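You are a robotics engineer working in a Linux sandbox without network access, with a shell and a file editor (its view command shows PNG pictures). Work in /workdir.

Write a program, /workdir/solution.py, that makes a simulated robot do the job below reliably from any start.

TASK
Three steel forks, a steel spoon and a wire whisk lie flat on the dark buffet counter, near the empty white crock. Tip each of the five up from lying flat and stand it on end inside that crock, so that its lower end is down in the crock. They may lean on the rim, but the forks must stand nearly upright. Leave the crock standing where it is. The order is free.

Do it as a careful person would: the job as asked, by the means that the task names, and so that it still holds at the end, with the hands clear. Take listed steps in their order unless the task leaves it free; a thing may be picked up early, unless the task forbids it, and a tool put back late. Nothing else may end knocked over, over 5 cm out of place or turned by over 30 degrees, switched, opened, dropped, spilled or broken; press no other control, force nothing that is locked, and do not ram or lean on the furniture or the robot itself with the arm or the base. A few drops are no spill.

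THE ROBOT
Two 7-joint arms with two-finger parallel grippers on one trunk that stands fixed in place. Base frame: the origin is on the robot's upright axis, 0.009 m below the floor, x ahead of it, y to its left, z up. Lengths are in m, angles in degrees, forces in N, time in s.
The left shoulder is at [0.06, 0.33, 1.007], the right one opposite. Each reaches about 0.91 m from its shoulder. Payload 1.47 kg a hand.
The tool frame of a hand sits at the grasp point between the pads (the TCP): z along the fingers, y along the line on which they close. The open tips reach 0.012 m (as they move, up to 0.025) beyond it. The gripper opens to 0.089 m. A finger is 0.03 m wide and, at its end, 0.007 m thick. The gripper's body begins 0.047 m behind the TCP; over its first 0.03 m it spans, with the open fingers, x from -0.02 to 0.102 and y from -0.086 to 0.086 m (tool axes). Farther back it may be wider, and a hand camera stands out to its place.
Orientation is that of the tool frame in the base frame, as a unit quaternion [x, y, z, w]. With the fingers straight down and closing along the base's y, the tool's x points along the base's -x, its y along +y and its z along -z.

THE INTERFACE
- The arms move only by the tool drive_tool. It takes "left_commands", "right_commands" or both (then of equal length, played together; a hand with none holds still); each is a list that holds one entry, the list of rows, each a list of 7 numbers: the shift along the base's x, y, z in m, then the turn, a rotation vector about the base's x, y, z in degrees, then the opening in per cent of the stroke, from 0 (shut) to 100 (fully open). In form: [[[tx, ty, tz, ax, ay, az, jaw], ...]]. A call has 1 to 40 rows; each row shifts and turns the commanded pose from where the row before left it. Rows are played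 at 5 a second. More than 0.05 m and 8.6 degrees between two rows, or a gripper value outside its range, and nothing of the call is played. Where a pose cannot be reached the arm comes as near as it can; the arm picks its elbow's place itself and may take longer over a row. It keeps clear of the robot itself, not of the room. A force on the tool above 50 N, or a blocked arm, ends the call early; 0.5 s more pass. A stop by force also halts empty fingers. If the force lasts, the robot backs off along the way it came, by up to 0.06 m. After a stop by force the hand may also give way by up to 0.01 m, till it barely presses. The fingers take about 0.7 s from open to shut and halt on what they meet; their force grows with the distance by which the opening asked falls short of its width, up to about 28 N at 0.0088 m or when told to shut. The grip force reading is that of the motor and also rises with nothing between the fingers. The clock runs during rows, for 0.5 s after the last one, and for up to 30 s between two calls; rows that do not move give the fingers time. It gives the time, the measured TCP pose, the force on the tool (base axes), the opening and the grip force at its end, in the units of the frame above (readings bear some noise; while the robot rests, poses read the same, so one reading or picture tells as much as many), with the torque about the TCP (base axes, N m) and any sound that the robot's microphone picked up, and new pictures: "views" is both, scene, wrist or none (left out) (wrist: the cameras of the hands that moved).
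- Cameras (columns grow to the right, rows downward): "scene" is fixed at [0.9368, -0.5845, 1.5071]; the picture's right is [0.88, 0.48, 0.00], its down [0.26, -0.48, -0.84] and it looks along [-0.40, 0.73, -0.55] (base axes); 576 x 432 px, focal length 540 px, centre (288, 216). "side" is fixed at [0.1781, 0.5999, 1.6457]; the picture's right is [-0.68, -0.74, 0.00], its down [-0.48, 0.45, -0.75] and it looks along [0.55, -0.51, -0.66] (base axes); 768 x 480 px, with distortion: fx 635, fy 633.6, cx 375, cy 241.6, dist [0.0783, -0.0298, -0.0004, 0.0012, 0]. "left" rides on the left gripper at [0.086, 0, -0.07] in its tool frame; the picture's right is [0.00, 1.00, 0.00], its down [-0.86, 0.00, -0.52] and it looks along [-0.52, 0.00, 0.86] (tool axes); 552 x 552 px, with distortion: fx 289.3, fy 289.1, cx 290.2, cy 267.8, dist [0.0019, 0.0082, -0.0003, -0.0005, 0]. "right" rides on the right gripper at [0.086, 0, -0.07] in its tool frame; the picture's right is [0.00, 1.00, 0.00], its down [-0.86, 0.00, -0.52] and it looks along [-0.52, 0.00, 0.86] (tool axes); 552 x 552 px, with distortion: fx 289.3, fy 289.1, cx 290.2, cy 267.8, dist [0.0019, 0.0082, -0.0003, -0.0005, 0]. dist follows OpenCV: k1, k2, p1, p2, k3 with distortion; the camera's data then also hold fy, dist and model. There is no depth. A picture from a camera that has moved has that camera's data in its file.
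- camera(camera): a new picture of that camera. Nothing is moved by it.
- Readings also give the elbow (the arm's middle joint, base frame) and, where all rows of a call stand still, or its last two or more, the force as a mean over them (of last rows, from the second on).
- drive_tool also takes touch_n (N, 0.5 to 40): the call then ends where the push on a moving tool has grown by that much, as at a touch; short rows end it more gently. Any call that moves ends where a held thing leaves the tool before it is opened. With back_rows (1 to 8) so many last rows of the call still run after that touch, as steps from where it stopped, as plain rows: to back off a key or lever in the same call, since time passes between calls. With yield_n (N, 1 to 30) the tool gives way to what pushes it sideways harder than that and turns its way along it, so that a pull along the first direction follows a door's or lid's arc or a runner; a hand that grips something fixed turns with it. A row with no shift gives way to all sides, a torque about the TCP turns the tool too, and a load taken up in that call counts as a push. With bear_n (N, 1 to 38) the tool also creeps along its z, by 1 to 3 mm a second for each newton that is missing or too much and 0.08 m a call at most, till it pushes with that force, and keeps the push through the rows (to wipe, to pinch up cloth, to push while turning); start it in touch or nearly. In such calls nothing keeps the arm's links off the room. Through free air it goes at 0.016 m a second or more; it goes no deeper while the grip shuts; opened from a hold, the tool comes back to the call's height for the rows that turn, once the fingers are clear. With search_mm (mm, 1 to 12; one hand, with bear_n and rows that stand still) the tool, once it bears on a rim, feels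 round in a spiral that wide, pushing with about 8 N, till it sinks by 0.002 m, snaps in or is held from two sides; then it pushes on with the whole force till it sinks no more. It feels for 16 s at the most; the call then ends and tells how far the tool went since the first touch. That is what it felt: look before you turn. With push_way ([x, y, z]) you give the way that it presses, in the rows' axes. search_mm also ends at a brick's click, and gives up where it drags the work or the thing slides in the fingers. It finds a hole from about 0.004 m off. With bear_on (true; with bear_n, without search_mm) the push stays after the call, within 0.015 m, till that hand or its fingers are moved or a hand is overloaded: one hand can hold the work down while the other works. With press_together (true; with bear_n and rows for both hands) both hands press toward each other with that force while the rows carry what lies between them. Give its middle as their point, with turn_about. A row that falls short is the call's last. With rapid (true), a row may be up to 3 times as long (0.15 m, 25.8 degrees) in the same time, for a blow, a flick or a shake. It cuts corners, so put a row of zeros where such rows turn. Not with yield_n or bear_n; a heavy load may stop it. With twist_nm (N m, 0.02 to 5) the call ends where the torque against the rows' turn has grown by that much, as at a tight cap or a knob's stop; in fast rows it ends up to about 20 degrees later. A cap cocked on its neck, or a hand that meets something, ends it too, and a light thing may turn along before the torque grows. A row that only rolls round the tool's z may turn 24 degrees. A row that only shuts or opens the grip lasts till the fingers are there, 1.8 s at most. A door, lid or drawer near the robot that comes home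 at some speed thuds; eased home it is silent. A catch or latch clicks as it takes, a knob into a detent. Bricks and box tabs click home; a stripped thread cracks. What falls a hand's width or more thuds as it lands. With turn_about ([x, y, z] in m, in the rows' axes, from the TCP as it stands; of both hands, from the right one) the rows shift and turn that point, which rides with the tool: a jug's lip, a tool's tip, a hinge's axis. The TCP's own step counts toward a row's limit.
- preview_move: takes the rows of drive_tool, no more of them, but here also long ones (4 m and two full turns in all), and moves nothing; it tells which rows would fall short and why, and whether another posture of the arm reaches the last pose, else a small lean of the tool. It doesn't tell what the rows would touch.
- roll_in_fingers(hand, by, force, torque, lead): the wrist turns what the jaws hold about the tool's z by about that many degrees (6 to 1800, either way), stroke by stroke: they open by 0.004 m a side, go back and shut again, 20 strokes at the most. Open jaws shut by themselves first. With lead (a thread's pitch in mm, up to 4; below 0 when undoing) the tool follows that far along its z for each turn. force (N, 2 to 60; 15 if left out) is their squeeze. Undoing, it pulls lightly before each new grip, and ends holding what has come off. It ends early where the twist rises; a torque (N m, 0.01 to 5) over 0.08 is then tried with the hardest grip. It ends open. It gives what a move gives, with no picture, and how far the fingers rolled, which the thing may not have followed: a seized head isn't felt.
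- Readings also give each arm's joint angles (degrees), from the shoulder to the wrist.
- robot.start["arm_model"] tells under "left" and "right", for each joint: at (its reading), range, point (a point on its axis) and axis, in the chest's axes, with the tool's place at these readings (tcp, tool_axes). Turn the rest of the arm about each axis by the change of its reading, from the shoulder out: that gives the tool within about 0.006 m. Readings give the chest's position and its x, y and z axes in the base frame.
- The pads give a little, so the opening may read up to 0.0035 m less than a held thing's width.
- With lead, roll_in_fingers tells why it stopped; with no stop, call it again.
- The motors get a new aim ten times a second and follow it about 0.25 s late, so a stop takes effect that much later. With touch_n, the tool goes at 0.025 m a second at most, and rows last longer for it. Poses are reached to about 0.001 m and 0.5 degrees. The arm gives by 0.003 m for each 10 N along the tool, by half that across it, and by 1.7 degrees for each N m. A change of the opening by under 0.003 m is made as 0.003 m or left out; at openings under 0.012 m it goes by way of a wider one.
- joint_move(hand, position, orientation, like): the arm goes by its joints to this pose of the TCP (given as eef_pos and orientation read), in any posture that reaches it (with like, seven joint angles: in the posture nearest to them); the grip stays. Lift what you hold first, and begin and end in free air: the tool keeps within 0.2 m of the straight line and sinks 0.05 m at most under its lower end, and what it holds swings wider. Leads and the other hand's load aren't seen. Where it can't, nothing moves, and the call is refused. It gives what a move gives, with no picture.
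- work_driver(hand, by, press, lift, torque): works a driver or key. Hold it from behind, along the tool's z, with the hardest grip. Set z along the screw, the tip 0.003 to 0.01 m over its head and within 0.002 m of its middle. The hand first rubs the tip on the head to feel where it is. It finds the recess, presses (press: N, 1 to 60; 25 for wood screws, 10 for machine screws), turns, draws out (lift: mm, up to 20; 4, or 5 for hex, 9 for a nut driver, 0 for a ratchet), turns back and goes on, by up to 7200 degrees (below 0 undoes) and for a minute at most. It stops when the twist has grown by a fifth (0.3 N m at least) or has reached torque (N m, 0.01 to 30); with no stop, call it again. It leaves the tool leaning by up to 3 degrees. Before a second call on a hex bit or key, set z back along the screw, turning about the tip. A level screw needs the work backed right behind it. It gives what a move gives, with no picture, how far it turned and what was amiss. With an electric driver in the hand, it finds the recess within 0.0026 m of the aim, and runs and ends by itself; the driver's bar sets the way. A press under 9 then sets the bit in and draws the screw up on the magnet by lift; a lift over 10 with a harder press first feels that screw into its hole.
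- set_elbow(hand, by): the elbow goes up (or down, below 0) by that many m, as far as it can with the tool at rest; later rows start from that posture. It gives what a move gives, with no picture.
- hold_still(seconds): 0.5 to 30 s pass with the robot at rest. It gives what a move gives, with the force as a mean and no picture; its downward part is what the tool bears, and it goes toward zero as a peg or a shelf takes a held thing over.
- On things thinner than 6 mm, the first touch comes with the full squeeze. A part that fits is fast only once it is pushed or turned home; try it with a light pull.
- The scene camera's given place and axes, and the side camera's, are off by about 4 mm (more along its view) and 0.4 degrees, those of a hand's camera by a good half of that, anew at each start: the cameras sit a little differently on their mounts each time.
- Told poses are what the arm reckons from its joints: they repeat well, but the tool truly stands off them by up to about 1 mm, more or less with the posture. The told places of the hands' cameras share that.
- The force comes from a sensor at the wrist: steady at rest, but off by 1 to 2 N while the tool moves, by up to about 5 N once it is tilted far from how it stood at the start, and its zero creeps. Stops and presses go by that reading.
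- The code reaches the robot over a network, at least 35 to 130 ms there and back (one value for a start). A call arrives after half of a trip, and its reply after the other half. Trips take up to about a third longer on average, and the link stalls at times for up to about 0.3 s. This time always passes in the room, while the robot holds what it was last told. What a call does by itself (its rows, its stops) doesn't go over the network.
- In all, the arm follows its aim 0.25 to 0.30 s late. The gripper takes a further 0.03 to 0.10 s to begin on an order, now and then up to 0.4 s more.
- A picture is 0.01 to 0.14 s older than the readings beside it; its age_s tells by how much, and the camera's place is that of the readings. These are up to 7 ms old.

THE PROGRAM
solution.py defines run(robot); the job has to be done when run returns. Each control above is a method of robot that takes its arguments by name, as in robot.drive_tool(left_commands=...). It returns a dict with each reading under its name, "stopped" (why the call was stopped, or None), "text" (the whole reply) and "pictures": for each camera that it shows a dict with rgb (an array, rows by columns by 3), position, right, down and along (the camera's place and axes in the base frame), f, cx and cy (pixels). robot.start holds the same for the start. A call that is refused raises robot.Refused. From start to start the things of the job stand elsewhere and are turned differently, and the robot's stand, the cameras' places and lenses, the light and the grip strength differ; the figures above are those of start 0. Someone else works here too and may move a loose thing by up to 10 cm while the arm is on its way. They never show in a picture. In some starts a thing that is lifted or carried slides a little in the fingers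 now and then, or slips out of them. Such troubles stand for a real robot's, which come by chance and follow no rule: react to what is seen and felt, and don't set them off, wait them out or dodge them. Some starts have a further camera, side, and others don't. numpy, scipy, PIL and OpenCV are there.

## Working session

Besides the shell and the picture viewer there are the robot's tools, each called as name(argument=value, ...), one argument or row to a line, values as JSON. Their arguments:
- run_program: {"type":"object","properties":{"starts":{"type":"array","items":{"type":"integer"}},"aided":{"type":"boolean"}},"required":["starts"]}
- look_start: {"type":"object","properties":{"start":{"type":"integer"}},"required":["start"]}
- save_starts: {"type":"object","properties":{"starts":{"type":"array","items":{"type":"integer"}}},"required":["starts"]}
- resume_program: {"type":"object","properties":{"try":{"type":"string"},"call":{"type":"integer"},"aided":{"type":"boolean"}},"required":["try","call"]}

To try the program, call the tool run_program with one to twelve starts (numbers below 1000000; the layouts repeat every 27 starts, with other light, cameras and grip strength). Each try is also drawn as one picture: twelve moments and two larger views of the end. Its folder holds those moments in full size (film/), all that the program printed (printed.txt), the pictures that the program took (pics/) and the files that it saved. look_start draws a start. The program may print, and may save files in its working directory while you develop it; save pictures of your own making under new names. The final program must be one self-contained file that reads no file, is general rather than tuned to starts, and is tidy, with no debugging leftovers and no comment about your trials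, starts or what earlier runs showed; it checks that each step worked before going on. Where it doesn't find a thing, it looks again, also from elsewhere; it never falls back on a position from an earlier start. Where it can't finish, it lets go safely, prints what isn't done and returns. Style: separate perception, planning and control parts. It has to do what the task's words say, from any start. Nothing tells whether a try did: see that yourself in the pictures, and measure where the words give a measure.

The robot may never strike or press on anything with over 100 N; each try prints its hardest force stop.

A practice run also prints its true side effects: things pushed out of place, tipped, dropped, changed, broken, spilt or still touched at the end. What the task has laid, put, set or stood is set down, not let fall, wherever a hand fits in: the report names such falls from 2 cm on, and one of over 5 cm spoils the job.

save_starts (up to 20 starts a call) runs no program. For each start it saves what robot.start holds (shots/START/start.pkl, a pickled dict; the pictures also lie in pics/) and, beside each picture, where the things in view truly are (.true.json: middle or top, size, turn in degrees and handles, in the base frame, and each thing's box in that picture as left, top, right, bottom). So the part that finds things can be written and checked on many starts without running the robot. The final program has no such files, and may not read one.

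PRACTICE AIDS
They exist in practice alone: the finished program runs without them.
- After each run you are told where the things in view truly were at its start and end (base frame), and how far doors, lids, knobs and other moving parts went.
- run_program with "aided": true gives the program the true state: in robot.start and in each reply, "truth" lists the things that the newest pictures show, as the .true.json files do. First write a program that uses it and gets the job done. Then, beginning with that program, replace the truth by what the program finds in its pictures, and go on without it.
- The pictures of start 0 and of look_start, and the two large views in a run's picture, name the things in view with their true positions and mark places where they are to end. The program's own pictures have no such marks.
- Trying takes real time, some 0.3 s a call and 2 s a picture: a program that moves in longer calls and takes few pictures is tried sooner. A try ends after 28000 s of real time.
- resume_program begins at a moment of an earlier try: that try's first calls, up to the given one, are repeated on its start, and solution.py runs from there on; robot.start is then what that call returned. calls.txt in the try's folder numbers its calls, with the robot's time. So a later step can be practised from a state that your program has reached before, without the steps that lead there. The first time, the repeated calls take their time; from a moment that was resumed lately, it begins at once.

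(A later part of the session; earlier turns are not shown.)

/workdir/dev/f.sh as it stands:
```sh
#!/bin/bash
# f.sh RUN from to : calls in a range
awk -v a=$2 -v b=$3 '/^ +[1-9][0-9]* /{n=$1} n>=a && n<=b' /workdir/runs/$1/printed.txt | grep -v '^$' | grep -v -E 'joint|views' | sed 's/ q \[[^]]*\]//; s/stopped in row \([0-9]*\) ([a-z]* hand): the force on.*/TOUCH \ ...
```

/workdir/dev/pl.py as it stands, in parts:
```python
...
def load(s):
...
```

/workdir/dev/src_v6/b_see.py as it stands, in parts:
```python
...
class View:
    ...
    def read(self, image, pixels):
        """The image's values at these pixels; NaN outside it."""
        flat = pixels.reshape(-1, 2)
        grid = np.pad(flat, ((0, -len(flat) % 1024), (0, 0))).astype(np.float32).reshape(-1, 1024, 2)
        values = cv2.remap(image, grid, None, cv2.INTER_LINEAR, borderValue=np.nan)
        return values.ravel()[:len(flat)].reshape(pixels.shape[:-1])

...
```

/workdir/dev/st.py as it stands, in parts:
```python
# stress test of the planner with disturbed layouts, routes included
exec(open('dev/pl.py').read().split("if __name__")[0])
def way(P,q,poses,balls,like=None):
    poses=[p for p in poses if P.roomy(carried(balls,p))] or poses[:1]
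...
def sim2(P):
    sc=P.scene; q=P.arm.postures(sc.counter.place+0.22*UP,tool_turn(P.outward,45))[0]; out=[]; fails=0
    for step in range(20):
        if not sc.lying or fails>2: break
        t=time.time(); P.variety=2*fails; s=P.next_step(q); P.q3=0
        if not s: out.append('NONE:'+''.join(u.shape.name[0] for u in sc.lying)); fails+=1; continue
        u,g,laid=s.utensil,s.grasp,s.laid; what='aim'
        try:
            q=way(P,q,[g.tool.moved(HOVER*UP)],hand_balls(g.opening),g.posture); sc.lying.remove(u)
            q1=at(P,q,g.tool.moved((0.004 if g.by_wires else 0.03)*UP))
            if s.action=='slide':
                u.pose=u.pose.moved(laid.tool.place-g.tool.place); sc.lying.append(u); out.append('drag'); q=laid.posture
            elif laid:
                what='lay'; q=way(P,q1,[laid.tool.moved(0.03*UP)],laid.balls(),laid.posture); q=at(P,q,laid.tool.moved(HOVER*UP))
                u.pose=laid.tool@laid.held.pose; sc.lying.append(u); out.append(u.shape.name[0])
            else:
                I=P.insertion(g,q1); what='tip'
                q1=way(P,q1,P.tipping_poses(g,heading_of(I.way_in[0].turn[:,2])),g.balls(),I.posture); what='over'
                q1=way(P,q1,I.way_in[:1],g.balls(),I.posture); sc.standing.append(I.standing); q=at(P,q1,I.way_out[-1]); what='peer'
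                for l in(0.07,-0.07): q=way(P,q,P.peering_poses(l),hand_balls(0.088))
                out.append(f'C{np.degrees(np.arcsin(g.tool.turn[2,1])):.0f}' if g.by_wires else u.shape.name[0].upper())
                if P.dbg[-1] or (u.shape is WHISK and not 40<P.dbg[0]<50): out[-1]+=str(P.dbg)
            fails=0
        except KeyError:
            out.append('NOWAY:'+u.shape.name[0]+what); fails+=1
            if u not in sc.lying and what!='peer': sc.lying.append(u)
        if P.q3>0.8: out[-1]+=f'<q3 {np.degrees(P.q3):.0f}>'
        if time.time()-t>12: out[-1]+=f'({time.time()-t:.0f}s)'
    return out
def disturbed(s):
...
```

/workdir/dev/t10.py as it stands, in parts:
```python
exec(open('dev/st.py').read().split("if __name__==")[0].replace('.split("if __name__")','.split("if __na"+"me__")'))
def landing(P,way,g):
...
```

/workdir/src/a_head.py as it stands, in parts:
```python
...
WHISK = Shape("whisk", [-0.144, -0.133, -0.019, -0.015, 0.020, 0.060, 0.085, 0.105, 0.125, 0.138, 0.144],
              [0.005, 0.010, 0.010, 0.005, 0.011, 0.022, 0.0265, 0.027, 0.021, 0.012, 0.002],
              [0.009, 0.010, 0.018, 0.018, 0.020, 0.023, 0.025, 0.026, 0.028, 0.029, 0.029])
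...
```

```bash
cd /workdir && cat > dev/t15.py <<'E'
import sys
a=sys.argv[1:]
exec(open('dev/st.py').read().split("\nif __name__")[0].replace("if P.dbg[-1] or (u.shape is WHISK and not 40<P.dbg[0]<50): out[-1]+=str(P.dbg)","out[-1]+='(%d,%d)'%tuple(P.dbg[:2])"))
for s in map(int,a):
    for lim in (7,22,30):
        P,txt=disturbed(s); P.arm.low[3]=np.radians(lim); print(s,lim,'%.3f'%np.linalg.norm(P.scene.crock-P.arm.shoulder),*sim2(P),flush=True)
E
export OMP_NUM_THREADS=1 OPENBLAS_NUM_THREADS=1; python3 - <<'E'
exec(open('/workdir/dev/pl.py').read().split("if __name__")[0])
print(sorted([(round(float(np.linalg.norm((P:=load(s)).scene.crock-P.arm.shoulder)),3),s) for s in range(27)])[::-1])
E
python3 dev/t15.py 0
```

```text
[(0.876, 0), (0.82, 1), (0.816, 13), (0.815, 22), (0.809, 12), (0.801, 21), (0.796, 2), (0.794, 6), (0.791, 5), (0.78, 26), (0.778, 23), (0.777, 10), (0.774, 24), (0.765, 3), (0.759, 9), (0.752, 25), (0.752, 7), (0.746, 4), (0.741, 16), (0.739, 11), (0.734, 18), (0.732, 20), (0.725, 19), (0.715, 17), (0.711, 15), (0.669, 8), (0.668, 14)]
0 7 0.876 s S(-45,-10) C0(45,0) f F(180,0) f F(119,-20) f F(-119,20)
0 22 0.876 s S(-45,-10) C0(45,0) f F(180,0) f F(119,-20) f F(-119,20)
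0 30 0.876 s S(-25,-10) C0(45,0) f F(180,0) f F(119,-20) f F(-119,20)
```

```bash
cd /workdir && dev/f.sh 042_start1050 413 420 170; dev/f.sh 042_start1050 445 448;  dev/f.sh 042_start1050 473 476; echo; dev/f.sh 041_start1035 16 24; echo; n=$(grep -n -m1 '# slide' runs/042_start1055/printed.txt | cut -d: -f1); sed -n $((n-9)),${n}p runs/042_start1055/printed.txt | cut -c1-140
```

```text
# survey crock [0.8077 0.2014 0.8545] edge 0.25 -4 f [0.819, 0.327, 0.855] -130 s0.78E
414 {} [0.582, -0.0186, 1.0748] F [0.3, -0.7, 0.1] w 0.0  
416 {} [0.8514, 0.3729, 0.9402] F [-0.1, -1.1, 0.2] w 0.0  
417 {'touch_n': 4} [0.8518, 0.371, 0.9107] F [0.5, -0.4, 0.4] w 0.0  
418 {'touch_n': 2.5} [0.8516, 0.3727, 0.885] F [0.0, -0.4, 0.8] w 0.0  TOUCH 15
0      > fo [0.827, 0.318, 0.859] y-128 t155
419 {'bear_n': 3} [0.7978, 0.3483, 0.8809] F [1.8, -0.1, 3.1] w 0.0  
0      > fo [0.826, 0.318, 0.859] y-128 t154
420 {} [0.7972, 0.3492, 0.9389] F [0.3, -0.6, 0.3] w 0.0  
# slide fork st -0.06 by [-0.055 -0.024  0.   ]
445 {'touch_n': 4} [0.8632, 0.3707, 0.9106] F [0.1, -0.5, -0.2] w 0.0  
446 {'touch_n': 2.5} [0.8636, 0.3708, 0.8869] F [-0.5, -0.3, 0.3] w 0.0  TOUCH 14
0      > fo [0.827, 0.318, 0.859] y-127 t162
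447 {'bear_n': 3} [0.8097, 0.3474, 0.8822] F [2.5, 0.3, 3.4] w 0.0  
0      > fo [0.825, 0.317, 0.859] y-128 t154
448 {} [0.809, 0.3466, 0.9391] F [0.3, -0.5, -0.3] w 0.0  
# slide spoon st -0.06 by [-0.055 -0.024  0.   ]
473 {'touch_n': 4} [0.8631, 0.3695, 0.9109] F [0.1, -0.5, 0.0] w 0.0  
474 {'touch_n': 2.5} [0.8634, 0.3697, 0.8861] F [0.2, -0.4, 0.8] w 0.0  TOUCH 16
0      > fo [0.825, 0.318, 0.858] y-127 t174
475 {'bear_n': 3} [0.8076, 0.3461, 0.886] F [1.7, -0.2, 2.9] w 0.0  
0      > fo [0.77, 0.294, 0.858] y-127 t174
476 {} [0.8072, 0.3457, 0.9442] F [0.2, -0.6, -0.5] w 0.0  
0      > fo [0.77, 0.294, 0.859] y-127 t174
# slide spoon st -0.06 by [-0.055 -0.023  0.   ]

# survey crock [0.8091 0.2651 0.8421] edge 0.258 6 f [0.785, 0.169, 0.842] 129 s0.81E
21 {} [0.5006, 0.0631, 1.0621] F [-3.6, -0.8, 0.6] w 0.0  
23 {} [0.8064, 0.1551, 0.9298] F [-2.6, -0.8, 0.6] w 0.0  
24 {'touch_n': 4} [0.8067, 0.1542, 0.8987] F [-2.3, -0.6, -0.1] w 0.0  

# confirm [180, 0, 8, 55, 0, 0] dz 1 0.75, [0 0 0] s[-3  3 -1] t84 | w[ 0 -8 -4] t83 | f[ 0 -1 -1] t98 | f[-1  0 -1] t98
      287 drive l {} t 557.9 [0.6674, 0.1149, 1.0769] F [-0.8, 0.1, 0.2] w 0.0 q [29, 5, -10, 113, -62, 18, 74]  
      289 drive l {} t 560.4 [0.7571, 0.0829, 0.9434] F [-0.5, 0.0, 0.1] w 0.0 q [18, 33, -4, 97, -49, 0, 52]  
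      290 drive l {'touch_n': 4} t 562.4 [0.7579, 0.0833, 0.9117] F [-0.5, 0.4, -0.3] w 0.0 q [24, 37, -12, 96, -51, -4, 57]  
      291 drive l {'touch_n': 2.5} t 566.1 [0.758, 0.0832, 0.8857] F [-0.1, 0.5, 0.1] w 0.0 q [29, 40, -18, 96, -50, -8, 60]  stopped in row
      292 drive l {'bear_n': 3} t 569.9 [0.725, 0.1329, 0.8856] F [0.7, -0.6, 2.5] w 0.0 q [35, 36, -30, 108, -50, -18, 60]  
      0      > fo [0.763, 0.073, 0.862] y116 t0
      293 drive l {} t 571.3 [0.7238, 0.1333, 0.9432] F [-0.5, 0.1, -0.7] w 0.0 q [17, 26, -8, 108, -55, -6, 55]  
      0      > fo [0.762, 0.073, 0.862] y116 t0
# slide fork st 0.06 by [-0.034  0.05   0.   ]
```

```bash
cd /workdir && wc -l src/*.py && cat src/a_head.py src/b_see.py
```

```text
  156 src/a_head.py
  141 src/b_see.py
  212 src/c_find.py
   78 src/e_kin.py
  437 src/f_plan.py
  449 src/g_act.py
 1473 total
"""Stands three forks, a spoon and a whisk on end in the cutlery crock.

One arm finds the things with its hand camera, takes each by the end nearest to it, tips it up
just over the counter and lowers it into the crock until it feels the bottom. The spoon and the
whisk lean on the far rim. The forks go in last, with their feet close to the near wall, which
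keeps them nearly upright. Lengths are in m and angles in degrees, joint angles in radians.
"""
import copy
import itertools
from collections import Counter
from dataclasses import dataclass, field, replace

import cv2
import numpy as np
from scipy import ndimage
from scipy.interpolate import interp1d
from scipy.spatial.distance import cdist
from scipy.spatial.transform import Rotation as Rot, Slerp

# ======================================================================================
# Geometry and the shapes of the things
# ======================================================================================

UP = np.array([0.0, 0.0, 1.0])
CROCK_RADIUS, CROCK_BORE, CROCK_HEIGHT, CROCK_FLOOR = 0.0545, 0.049, 0.135, 0.004


def unit(v):
    return v / np.linalg.norm(v, axis=-1, keepdims=True)


def level(heading):
    """The level unit vector(s) of that heading."""
    a = np.radians(heading)
    return np.stack([np.cos(a), np.sin(a), np.zeros_like(a)], -1)


def heading_of(v):
    return np.degrees(np.arctan2(v[..., 1], v[..., 0]))


def wrap(angle):
    return (angle + 180) % 360 - 180


def spin(axis, angle):
    return Rot.from_rotvec(np.multiply.outer(angle, axis), degrees=True).as_matrix()


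def tool_turn(heading, tilt, roll=0.0):
    """Tool axes with the fingers tilted up from straight down; at roll 0 the camera is on top."""
    return spin(UP, heading) @ spin([0, 1, 0], -tilt) @ np.diag([1.0, -1, -1]) @ spin(UP, roll)


@dataclass
class Pose:
    place: np.ndarray
    turn: np.ndarray

    def __call__(self, points):
        return np.asarray(points) @ self.turn.T + self.place

    def __matmul__(self, other):
        return Pose(self(other.place), self.turn @ other.turn)

    def inverse(self):
        return Pose(-self.place @ self.turn, self.turn.T)

    def moved(self, shift):
        return Pose(self.place + shift, self.turn)

    def twist_to(self, other):
        return Rot.from_matrix(other.turn @ self.turn.T).as_rotvec(degrees=True)


@dataclass(frozen=True)
class Shape:
    """A utensil as it lies: x runs from the handle's end to the head, z is up from the counter.

    Shapes of one name are equal, whichever face they lie on.
    """
    name: str
    x: list = field(compare=False)
    half_widths: list = field(compare=False)
    heights: list = field(compare=False)
    face: Pose = field(compare=False, default_factory=lambda: Pose(np.zeros(3), np.eye(3)))

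    @property
    def foot(self):
        """The station of the end that goes down into the crock."""
        return self.x[0 if self is WHISK else -1]

    @property
    def turned_over(self):
        return self.face.turn[2, 2] < 0

    @property
    def on_edge(self):
        return abs(self.face.turn[2, 1]) > 0.3

    def half_width(self, x):
        return np.interp(x, self.x, self.half_widths)

    def slope(self, x):
        return (self.half_width(x + 0.001) - self.half_width(x - 0.001)) / 0.002

    def spine(self, x, side=0):
        """Points on its middle line at these stations, or on its right (-1) or left (1) edge."""
        return self.face(np.stack([x, side * self.half_width(x), np.interp(x, self.x, self.heights)], -1))

    def stations(self, count):
        return np.linspace(self.x[0] + 0.002, self.x[-1] - 0.002, count)

    def faces(self):
        """The ways a fork or spoon can lie: as usual, turned over onto its handle, or on either edge."""
        yield self
        handle, neck = self.x[1:3]
        for third, side in (((handle, -1), 1), ((HEAD, 1), 1), ((HEAD, -1), -1)):
            a, b, c = self.spine(handle, side), self.spine(neck, side), self.spine(*third)
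            normal = np.cross(b - a, c - a)
            turn = Rot.align_vectors([UP, [1, 0, 0]], [unit(-normal * normal[2]), [1, 0, 0]], [1e4, 1])[0].as_matrix()
            yield replace(self, face=Pose((0.0015 - turn[2] @ a) * UP, turn))


HEAD = 0.06  # the station at which a fork or spoon is widest
FORK = Shape("fork", [-0.085, -0.076, 0.0155, 0.036, 0.052, 0.085],
             [0.0045, 0.0078, 0.004, 0.010, 0.0117, 0.0112],
             [0.002, 0.002, 0.0125, 0.0055, 0.0025, 0.003])
SPOON = Shape("spoon", [-0.083, -0.073, 0.018, 0.040, 0.047, 0.061, 0.073, 0.081, 0.083],
              [0.0045, 0.008, 0.004, 0.006, 0.0125, 0.0175, 0.0165, 0.0105, 0.007],
              [0.002, 0.003, 0.013, 0.0055, 0.007, 0.007, 0.007, 0.008, 0.008])
WHISK = Shape("whisk", [-0.144, -0.133, -0.019, -0.015, 0.020, 0.060, 0.085, 0.105, 0.125, 0.138, 0.144],
              [0.005, 0.010, 0.010, 0.005, 0.011, 0.022, 0.0265, 0.027, 0.021, 0.012, 0.002],
              [0.009, 0.010, 0.018, 0.018, 0.020, 0.023, 0.025, 0.026, 0.028, 0.029, 0.029])
HANDLE_END = Shape("handle's end", [-0.084, -0.075, -0.048], [0.0045, 0.0078, 0.0067], [0.002, 0.002, 0.005])
FLATWARE = [*FORK.faces(), *SPOON.faces()]
WANTED = [SPOON, WHISK, FORK, FORK, FORK]  # in the order in which they go into the crock


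@dataclass(eq=False)
class Utensil:
    shape: Shape
    pose: Pose
    score: float = 0.0

    def at(self, x):
        return self.pose(self.shape.spine(x))

    def spine(self, count=15):
        return self.at(self.shape.stations(count))

    def overlap(self, other):
        """The share of its length that runs within the other utensil, seen from above."""
        gaps = cdist(self.spine()[:, :2], other.spine(40)[:, :2])
        return (gaps < other.shape.half_width(other.shape.stations(40)) + 0.005).any(1).mean()

# ======================================================================================
# Perception
# ======================================================================================

class View:
    """One picture with its camera. Steel and white glaze are bright in its darkest colour."""

    def __init__(self, picture, tool=None, opening=None):
        self.origin = np.array(picture["position"], float)
        self.axes = np.array([picture[k] for k in ("right", "down", "along")], float)
        self.focal = np.array([picture["f"], picture.get("fy", picture["f"])])
        self.centre = np.array([picture["cx"], picture["cy"]]) - 0.5
        self.dist = picture.get("dist", np.zeros(5))
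        rgb = picture["rgb"].astype(np.float32)
        darkest = rgb.min(2)
        white = rgb[darkest >= np.percentile(darkest, 95)].mean(0)
        self.shine, self.grey = (rgb / white).min(2), (rgb / white).mean(2)
        self.clear = np.ones(darkest.shape, np.uint8)
        if tool is not None:
            self.hide_gripper(tool, opening)
        self.blurred, self.streaks = {}, {}

    def project(self, points):
        local = (points - self.origin) @ self.axes.T
        x, y = np.clip(np.moveaxis(local[..., :2] / np.maximum(local[..., 2:], 1e-4), -1, 0), -1.3, 1.3)
        k1, k2, p1, p2, k3 = self.dist
        r = x * x + y * y
        gain = 1 + r * (k1 + r * (k2 + r * k3))
        bent = [x * gain + 2 * p1 * x * y + p2 * (r + 2 * x * x),
                y * gain + 2 * p2 * x * y + p1 * (r + 2 * y * y)]
        return np.stack(bent, -1) * self.focal + self.centre

    def hide(self, points):
        """Leaves the outline round these points out of all later readings."""
        cv2.fillConvexPoly(self.clear, cv2.convexHull(self.project(points).round().astype(np.int32)), 0)
        self.blurred, self.streaks = {}, {}

    def hide_gripper(self, tool, opening):
        pad, tip = opening / 2, 0.026 - 1.6 * opening ** 2
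        finger = [(pad, tip), (pad + 0.009, tip), (pad + 0.014, tip - 0.02), (pad + 0.014, -0.03), (pad, -0.03)]
        knuckle = [(pad, tip - 0.045), (pad + 0.017, tip - 0.045), (0.055 + pad / 2, -0.056), (pad, -0.06)]
        for side, part in itertools.product((-1, 1), (finger, knuckle)):
            self.hide(tool([(x, side * y, z) for x in (-0.016, 0.016) for y, z in part]))
        self.clear[int(self.project(tool([0.022, 0, -0.039]))[1]):] = 0

    def change_since(self, earlier, place):
        """This view with only what is new round that place shining."""
        corners = place + 0.05 * np.array([[-1, -1], [-1, 1], [1, 1], [1, -1]]) @ self.axes[:2]
        warp = cv2.getPerspectiveTransform(np.float32(earlier.project(corners)), np.float32(self.project(corners)))
        before = cv2.warpPerspective(earlier.shine, warp, self.shine.shape[::-1])
        change = copy.copy(self)
        change.shine = 3 * np.abs(self.shine - self.shine.clip(cv2.erode(before, None), cv2.dilate(before, None)))
        change.blurred = {}
        return change

    def read(self, image, pixels):
        """The image's values at these pixels; NaN outside it."""
        flat = pixels.reshape(-1, 2)
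        grid = np.pad(flat, ((0, -len(flat) % 1024), (0, 0))).astype(np.float32).reshape(-1, 1024, 2)
        values = cv2.remap(image, grid, None, cv2.INTER_LINEAR, borderValue=np.nan)
        return values.ravel()[:len(flat)].reshape(pixels.shape[:-1])

    def brightness(self, points, blur=0.7):
        """The shine at these places in the room; NaN where they are not seen."""
        if blur not in self.blurred:
            self.blurred[blur] = np.where(self.clear, cv2.GaussianBlur(self.shine, (0, 0), blur), np.nan)
        return self.read(self.blurred[blur], self.project(points))

    def grain(self, points, along, across, blur):
        """From 1 where the picture's streaks run along at these places, to -1 where they run across."""
        if blur not in self.streaks:
            rows, columns = np.gradient(np.log(cv2.GaussianBlur(self.grey, (0, 0), 0.7) + 0.05))
            self.streaks[blur] = [np.where(self.clear, cv2.GaussianBlur(product, (0, 0), blur), np.nan)
                                  for product in (columns * columns, columns * rows, rows * rows)]
        pixels = self.project(points)
        xx, xy, yy = (self.read(image, pixels) for image in self.streaks[blur])
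        changes = []
        for way in (along, across):
            x, y = np.moveaxis(self.project(points + 0.001 * way) - pixels, -1, 0)
            changes.append((xx + 2e-4) * x * x + 2 * xy * x * y + (yy + 2e-4) * y * y + 1e-12)
        return (changes[1] - changes[0]) / (changes[1] + changes[0])


def climb(score, guess, spread, rounds=10, count=160):
    """Cross-entropy search for the parameters of highest score; gives them and their score."""
    random = np.random.default_rng(0)
    best = mean = np.array(guess, float)
    cover = np.diag(np.square(spread))
    for _ in range(rounds):
        trials = np.vstack([best, random.multivariate_normal(mean, cover, count)])
        scores = score(trials)
        elite = trials[np.argsort(-scores)[:count // 8]]
        best, mean, cover = elite[0], elite.mean(0), 0.25 * cover + 0.75 * np.cov(elite.T)
    return best, scores.max()


def crock_contrast(view, bases, gap, count):
    """For each place of the crock's base: how well its white outline shows in the view."""
    away = heading_of(bases - view.origin)[:, None]
    spread = np.linalg.norm((bases - view.origin)[:, :2], axis=1)[:, None]
    flank = 90 + np.degrees(np.arcsin(np.minimum(1, CROCK_RADIUS / spread)))
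    rim, foot, sides = np.linspace(-1, 1, 2 * count), np.linspace(1.3, 2.2, count), np.repeat([1, -1], count)
    height = np.concatenate([np.ones(2 * count), np.full(count, 0.02), np.tile(np.linspace(0.2, 0.9, count), 2)])
    outward = level(away + flank * np.concatenate([rim, foot, sides]))
    points = bases[:, None] + CROCK_RADIUS * outward + CROCK_HEIGHT * height[:, None] * UP
    arcs = slice(0, 3 * count)
    outward[:, arcs] = unit(np.cross(points[:, arcs] - view.origin, np.cross(UP, outward[:, arcs])))
    step = view.brightness(points - gap * outward) - view.brightness(points + gap * outward)
    return np.nan_to_num(np.tanh(step / 0.4)).mean(1)


def find_crock(views):
    """Searches the space before the robot; gives the middle of the crock's base, or None."""
    bases = np.mgrid[0.4:1.1:0.01, -0.9:0.9:0.01, 0.76:0.95:0.015].reshape(3, -1).T
    ring = np.vstack([0.03 * level(np.arange(0, 360, 60)) + z * UP for z in (0.03, 0.07, 0.11)])
    bases = bases[sum(v.brightness(bases + 0.07 * UP, 2.0) > 0.4 for v in views) >= 2]
    if not len(bases):
        return None

    def shown(bases, gap):
        return np.array([crock_contrast(v, bases, gap, 5) * (v.brightness(bases[:, None] + ring) > 0.35).mean(1)
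                         for v in views])

    guess = bases[np.argmax(shown(bases, 0.012).sum(0))]
    base, _ = climb(lambda b: shown(b, 0.008).sum(0), guess, [0.008] * 3)
    return base if shown(base[None], 0.008).max() > 0.5 else None


def fit_crock(views, base, rise=1e-6):
    """Refines the crock's place, its height within about that rise; gives it and how well it shows."""
    for gap, spread in ((0.005, [0.01, 0.01, rise]), (0.0015, [0.003, 0.003, rise / 2])):
        base, score = climb(lambda b: sum(crock_contrast(v, b, gap, 15) for v in views), base, spread)
    return base, score / len(views)


def crock_shift(view, base):
    """How far the crock has been moved from where this camera saw it before."""
    near = base + np.mgrid[-0.12:0.12:0.006, -0.12:0.12:0.006, 0:1].reshape(3, -1).T
    place, score = fit_crock([view], near[crock_contrast(view, near, 0.005, 5).argmax()])
    clearer = score > max(0.33, crock_contrast(view, base[None], 0.0015, 15)[0] + 0.1)
    return place - base if clearer and np.linalg.norm(place - base) > 0.003 else np.zeros(3)
```

```bash
cd /workdir && cat src/c_find.py
```

```text
CELL = 0.0025


def mean_seen(values, weights=1):
    """The mean over those views that see each place."""
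    return np.nansum(values * weights, 0) / ((np.isfinite(values) * weights).sum(0) + 1e-9)


def outline(shape, count):
    """Points on the edge of a fork or spoon, and the outward directions there."""
    x = shape.stations(count)
    points, outward = [], []
    for side, end in ((-1, shape.x[0]), (1, shape.x[-1])):
        points += [shape.spine(x, side), shape.spine(np.full(4, end), np.linspace(-0.85, 0.85, 4))]
        outward += [unit(np.outer(-shape.slope(x), [1, 0, 0]) + [0, side, 0]), np.tile([side, 0, 0], (4, 1))]
    return np.vstack(points), np.vstack(outward) @ shape.face.turn.T


def flatware_likeness(shape, views, places, turns, coarse):
    """For each pose: how clearly the outline shows as brighter than the ground, in views that face it."""
    points, outward = outline(shape, 30)
    gap, blur = (0.003, 1.5) if coarse else (0.001, 0.7)
    inner, outer = (places[:, None] + (points + g * outward) @ turns.transpose(0, 2, 1) for g in (-gap, gap))
    steps = np.array([np.log((v.brightness(inner, blur) + 0.1) / (v.brightness(outer, blur) + 0.1)) for v in views])
    facing = np.square([(turns @ shape.face.turn[:, 2] * unit(places - v.origin)).sum(1) for v in views])
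    seen = np.maximum(np.isfinite(steps).any(0).sum(1), 0.7 * len(points))
    return mean_seen(np.tanh(steps / 0.6), facing[..., None]).sum(1) / seen


def whisk_probes():
    """Stations along the whisk, offsets across it, the directions of the grain there, and weights."""
    def patch(x, shares, weight, fan=0, margin=0.0, angle=0.0):
        x, share = (a.ravel() for a in np.meshgrid(x, shares))
        return [x, share * (WHISK.half_width(x) + margin),
                angle + fan * np.degrees(np.arctan(share * WHISK.slope(x))), np.full(len(x), weight / len(x))]

    handle, wires = np.linspace(-0.127, -0.027, 10), np.linspace(-0.005, 0.14, 20)
    return np.hstack([patch(handle, [-0.9, -0.3, 0.3, 0.9], 0.4),
                      patch(handle, [-1, 1], -0.4, margin=0.008),
                      patch([-0.133, -0.018, 0.141], [-0.5, 0.5], 0.06, angle=90),
                      patch(wires, [-0.95, -0.6, 0.6, 0.95], 1.3, fan=1),
                      patch(wires, [-0.95, -0.6, 0.6, 0.95], -0.8, fan=-1),  # a straight edge does not fan out
                      patch(wires, [-1, 1], -0.5, fan=1, margin=0.008)])


def whisk_likeness(views, places, turns, coarse):
    """For each pose: how well the pictures' grain follows the handle and wires, and only them."""
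    x, offset, angle, weight = whisk_probes()
    cos, sin, _ = level(angle).T[..., None]
    spine, axis = places[:, None] + WHISK.spine(x) @ turns.transpose(0, 2, 1), turns[:, None, :, 0]
    grains = []
    for view in views:
        sideways = unit(np.cross(axis, places[:, None] - view.origin))
        grains.append(view.grain(spine + offset[:, None] * sideways, cos * axis + sin * sideways,
                                 cos * sideways - sin * axis, 3.0 if coarse else 1.5))
    return mean_seen(np.array(grains)) @ weight


def fit_utensil(guess, views, spread, pivot=0.0):
    """Refines a pose by shifts and turns of about that spread, in its own axes at that station."""
    shape, centre = guess.shape, guess.shape.spine(pivot)

    def poses(changes):
        turns = guess.pose.turn @ Rot.from_rotvec(changes[:, 3:], degrees=True).as_matrix()
        return guess.pose(centre + changes[:, :3]) - turns @ centre, turns

    def likeness(steps, coarse):
        if shape is WHISK:
            return whisk_likeness(views, *poses(steps * spread), coarse)
        return flatware_likeness(shape, views, *poses(steps * spread), coarse)

    best = np.zeros(6)
    for coarse, width in ((True, 1.0), (False, 0.3)):
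        best, _ = climb(lambda s: likeness(s, coarse) - 0.004 * (s ** 2).sum(1), best, [width] * 6, 7)
    places, turns = poses(best[None] * spread)
    return Utensil(shape, Pose(places[0], turns[0]), likeness(best[None], shape is not WHISK)[0])


def scan(shape, grid, plans, probes, weights):
    """Slides and turns probes over plans of the counter; gives the poses of highest weighted sum."""
    half = int(np.abs(probes).max() / CELL) + 5
    axes = unit(np.array([grid[1, 0], grid[0, 1]]) - grid[0, 0])
    headings, scores = np.arange(0, 360, 4.0), []
    for heading in headings:
        cells = tuple((axes @ spin(UP, heading) @ probes.T / CELL).round().astype(int) + half)
        scores.append(0)
        for plan, weight in zip(plans, weights(heading)):
            kernel = np.zeros((2 * half + 1,) * 2, np.float32)
            np.add.at(kernel, cells, weight)
            scores[-1] += cv2.filter2D(plan.astype(np.float32), -1, kernel, borderType=cv2.BORDER_CONSTANT)
    top, which = np.max(scores, 0), np.argmax(scores, 0)
    peaks = sorted(zip(*np.nonzero(top == ndimage.maximum_filter(top, 7))), key=lambda cell: -top[cell])
    return distinct(Utensil(shape, Pose(grid[p], spin(UP, headings[which[p]])), top[p]) for p in peaks[:60])


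def distinct(utensils):
    """Of utensils that lie in one place, keeps the one that shows best."""
    kept = []
    for utensil in sorted(utensils, key=lambda u: -u.score):
        if all(utensil.overlap(other) < 0.35 for other in kept):
            kept.append(utensil)
    return kept


def plan_grid(middle, heading, near, far, half_width):
    """Places on the counter in rows across that heading."""
    return middle + np.moveaxis(np.mgrid[near:far:CELL, -half_width:half_width:CELL], 0, -1) @ spin(UP, heading).T[:2]


def plan_grain(views, grid):
    """The grain at these places, along the base's x and along its diagonal."""
    return [mean_seen(np.array([v.grain(grid, level(a), level(a + 90), 2.0) for v in views])) for a in (0.0, 45.0)]


def find_counter(views, crock):
    """The pose of the counter's front edge before the crock, with x into the counter; or None.

    Doors, drawers and the floor show straight lines too, but only the edge has plain stone behind it.
    """
    edges = []
    for heading in heading_of(crock) + np.arange(-36, 37, 0.75):
        grid = plan_grid(crock, heading, -0.4, -0.06, 0.3)[:, ::4]
        grains = [v.grain(grid, level(heading + 90), level(heading), 1.5) for v in views]
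        streaks = np.nan_to_num(np.fmin.reduce(grains)).mean(1)
        onset = streaks[:-24] - np.max([streaks[behind:behind - 24] for behind in range(4, 24)], 0)
        edges.append((onset.max(), Pose(grid[onset.argmax()].mean(0), spin(UP, heading))))
    score, edge = max(edges, key=lambda pair: pair[0])
    return edge if score > 0.35 else None


LYING = np.array([0.008, 0.003, 0.003, 0, 0, 3])


def search_grid(counter):
    return plan_grid(counter([0, 0.1, 0]), heading_of(counter.turn[:, 0]), -0.06, 0.52, 0.5)


def on_counter(seeds, counter, right):
    """Those of the seeds that have their middle on the counter, at most that far right of the crock."""
    return [seed for seed in seeds if (counter.inverse()(seed.pose.place)[:2] > [0.005, -right]).all()]


def find_flatware(views, counter):
    """Forks and spoons on each of their faces, fitted to the bright streaks on the counter."""
    grid = search_grid(counter)
    dimmest = np.fmin.reduce([v.brightness(grid + 0.007 * UP) for v in views])  # glare is not in all views
    streaks = ndimage.white_tophat(np.log(np.nan_to_num(dimmest, nan=1.0) + 0.1), 15)
    points, outward = outline(FORK, 30)
    seeds = scan(FORK, grid, [streaks * np.isfinite(dimmest)], np.vstack([points - 0.003 * outward, points + 0.005 * outward]),
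                 lambda heading: [np.repeat([1, -1], len(points)) / len(points)])
    fits = [fit_utensil(Utensil(shape, seed.pose @ Pose(np.zeros(3), spin(UP, way))), views, LYING * 1.5)
            for seed in on_counter(seeds, counter, 0.32)[:8] for shape in FLATWARE for way in (0, 180)]
    return [replace(fit, score=fit.score - 0.04 * fit.shape.turned_over) for fit in fits]


def find_whisk(views, counter):
    """What looks like the whisk lying on the counter, the clearest first."""
    grid = search_grid(counter)
    x, offset, angle, weight = whisk_probes()
    seeds = scan(WHISK, grid, plan_grain(views, grid + 0.02 * UP), np.column_stack([x, offset, 0 * x]),
                 lambda heading: level(2 * (heading + angle)).T * weight)
    return distinct(fit_utensil(seed, views, LYING * 1.5) for seed in on_counter(seeds, counter, 0.18)[:4])


def find_utensils(views, scene, missing):
    """Those of the missing utensils that lie on the counter; one that is known may show less clearly."""
    counter, ring = scene.counter, scene.crock + CROCK_RADIUS * level(np.arange(0, 360, 15))
    for view in views:
        view.hide(np.vstack([ring + 0.03 * UP, ring + CROCK_HEIGHT * UP]))
    known = [fit_utensil(utensil, views, LYING) for utensil in scene.lying]
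    new = find_flatware(views, counter) + (find_whisk(views, counter) if WHISK in missing else [])
    found, missing = [], list(missing)
    for utensil in sorted(known + new, key=lambda u: (u.shape is not WHISK, -u.score)):
        clear = utensil.score > (0.45 if utensil in known else 0.54)
        if clear and utensil.shape in missing and all(utensil.overlap(other) < 0.35 for other in found):
            utensil.pose.place[2] = counter.place[2]
            found.append(utensil)
            missing.remove(utensil.shape)
    return found


def fit_hanging_whisk(whisk, views, station):
    """The whisk as it hangs from the fingers at that station, where it may have swung."""
    pivot = WHISK.spine(station)
    guesses = [Utensil(WHISK, whisk.pose @ Pose(pivot - turn @ pivot, turn)) for turn in spin([0, 1, 0], [0, -10, -20, 8])]
    return max((fit_utensil(guess, views, np.array([0.004, 0.002, 0.002, 0, 4, 2]), station) for guess in guesses),
               key=lambda seen: seen.score - np.linalg.norm(whisk.pose.twist_to(seen.pose)) / 300)


def leaning_poses(shape, crock):
    """Places and turns with the utensil's foot on the crock's floor and its shaft anywhere on the rim."""
    bearing, lean = np.mgrid[0:360:4.0, 6:36:3.0].reshape(2, -1)
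    turns = spin(UP, bearing) @ spin([0, 1, 0], lean + (-86 if shape is WHISK else 90))
    reach = CROCK_BORE - shape.half_width(0) - CROCK_HEIGHT * np.tan(np.radians(lean))
    return crock + CROCK_FLOOR * UP + reach[:, None] * level(bearing) - turns @ shape.spine(shape.foot), turns


def find_standing_whisk(views, crock):
    """The whisk as it leans anywhere on the crock's rim, or None."""
    places, turns = leaning_poses(WHISK, crock)
    seen = max((fit_utensil(Utensil(WHISK, Pose(places[i], turns[i])), views, np.array([0.002, 0.006, 0.006, 0, 4, 4]))
                for i in np.argsort(-whisk_likeness(views, places, turns, True))[:3]), key=lambda whisk: whisk.score)
    return seen if seen.score > 0.44 else None


def find_standing_flatware(expected, views, earlier):
    """The fork or spoon, if a new handle's end shows over the rim where that pose puts it; else None."""
    station = np.mean(HANDLE_END.x)
    changes = [view.change_since(before, expected.at(station)) for view, before in zip(views, earlier)]
    score = fit_utensil(Utensil(HANDLE_END, expected.pose @ expected.shape.face), changes, np.array([0.003, 0.006, 0.006, 15, 3, 3]), station).score
    return replace(expected, score=score) if score > 0.55 else None
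```

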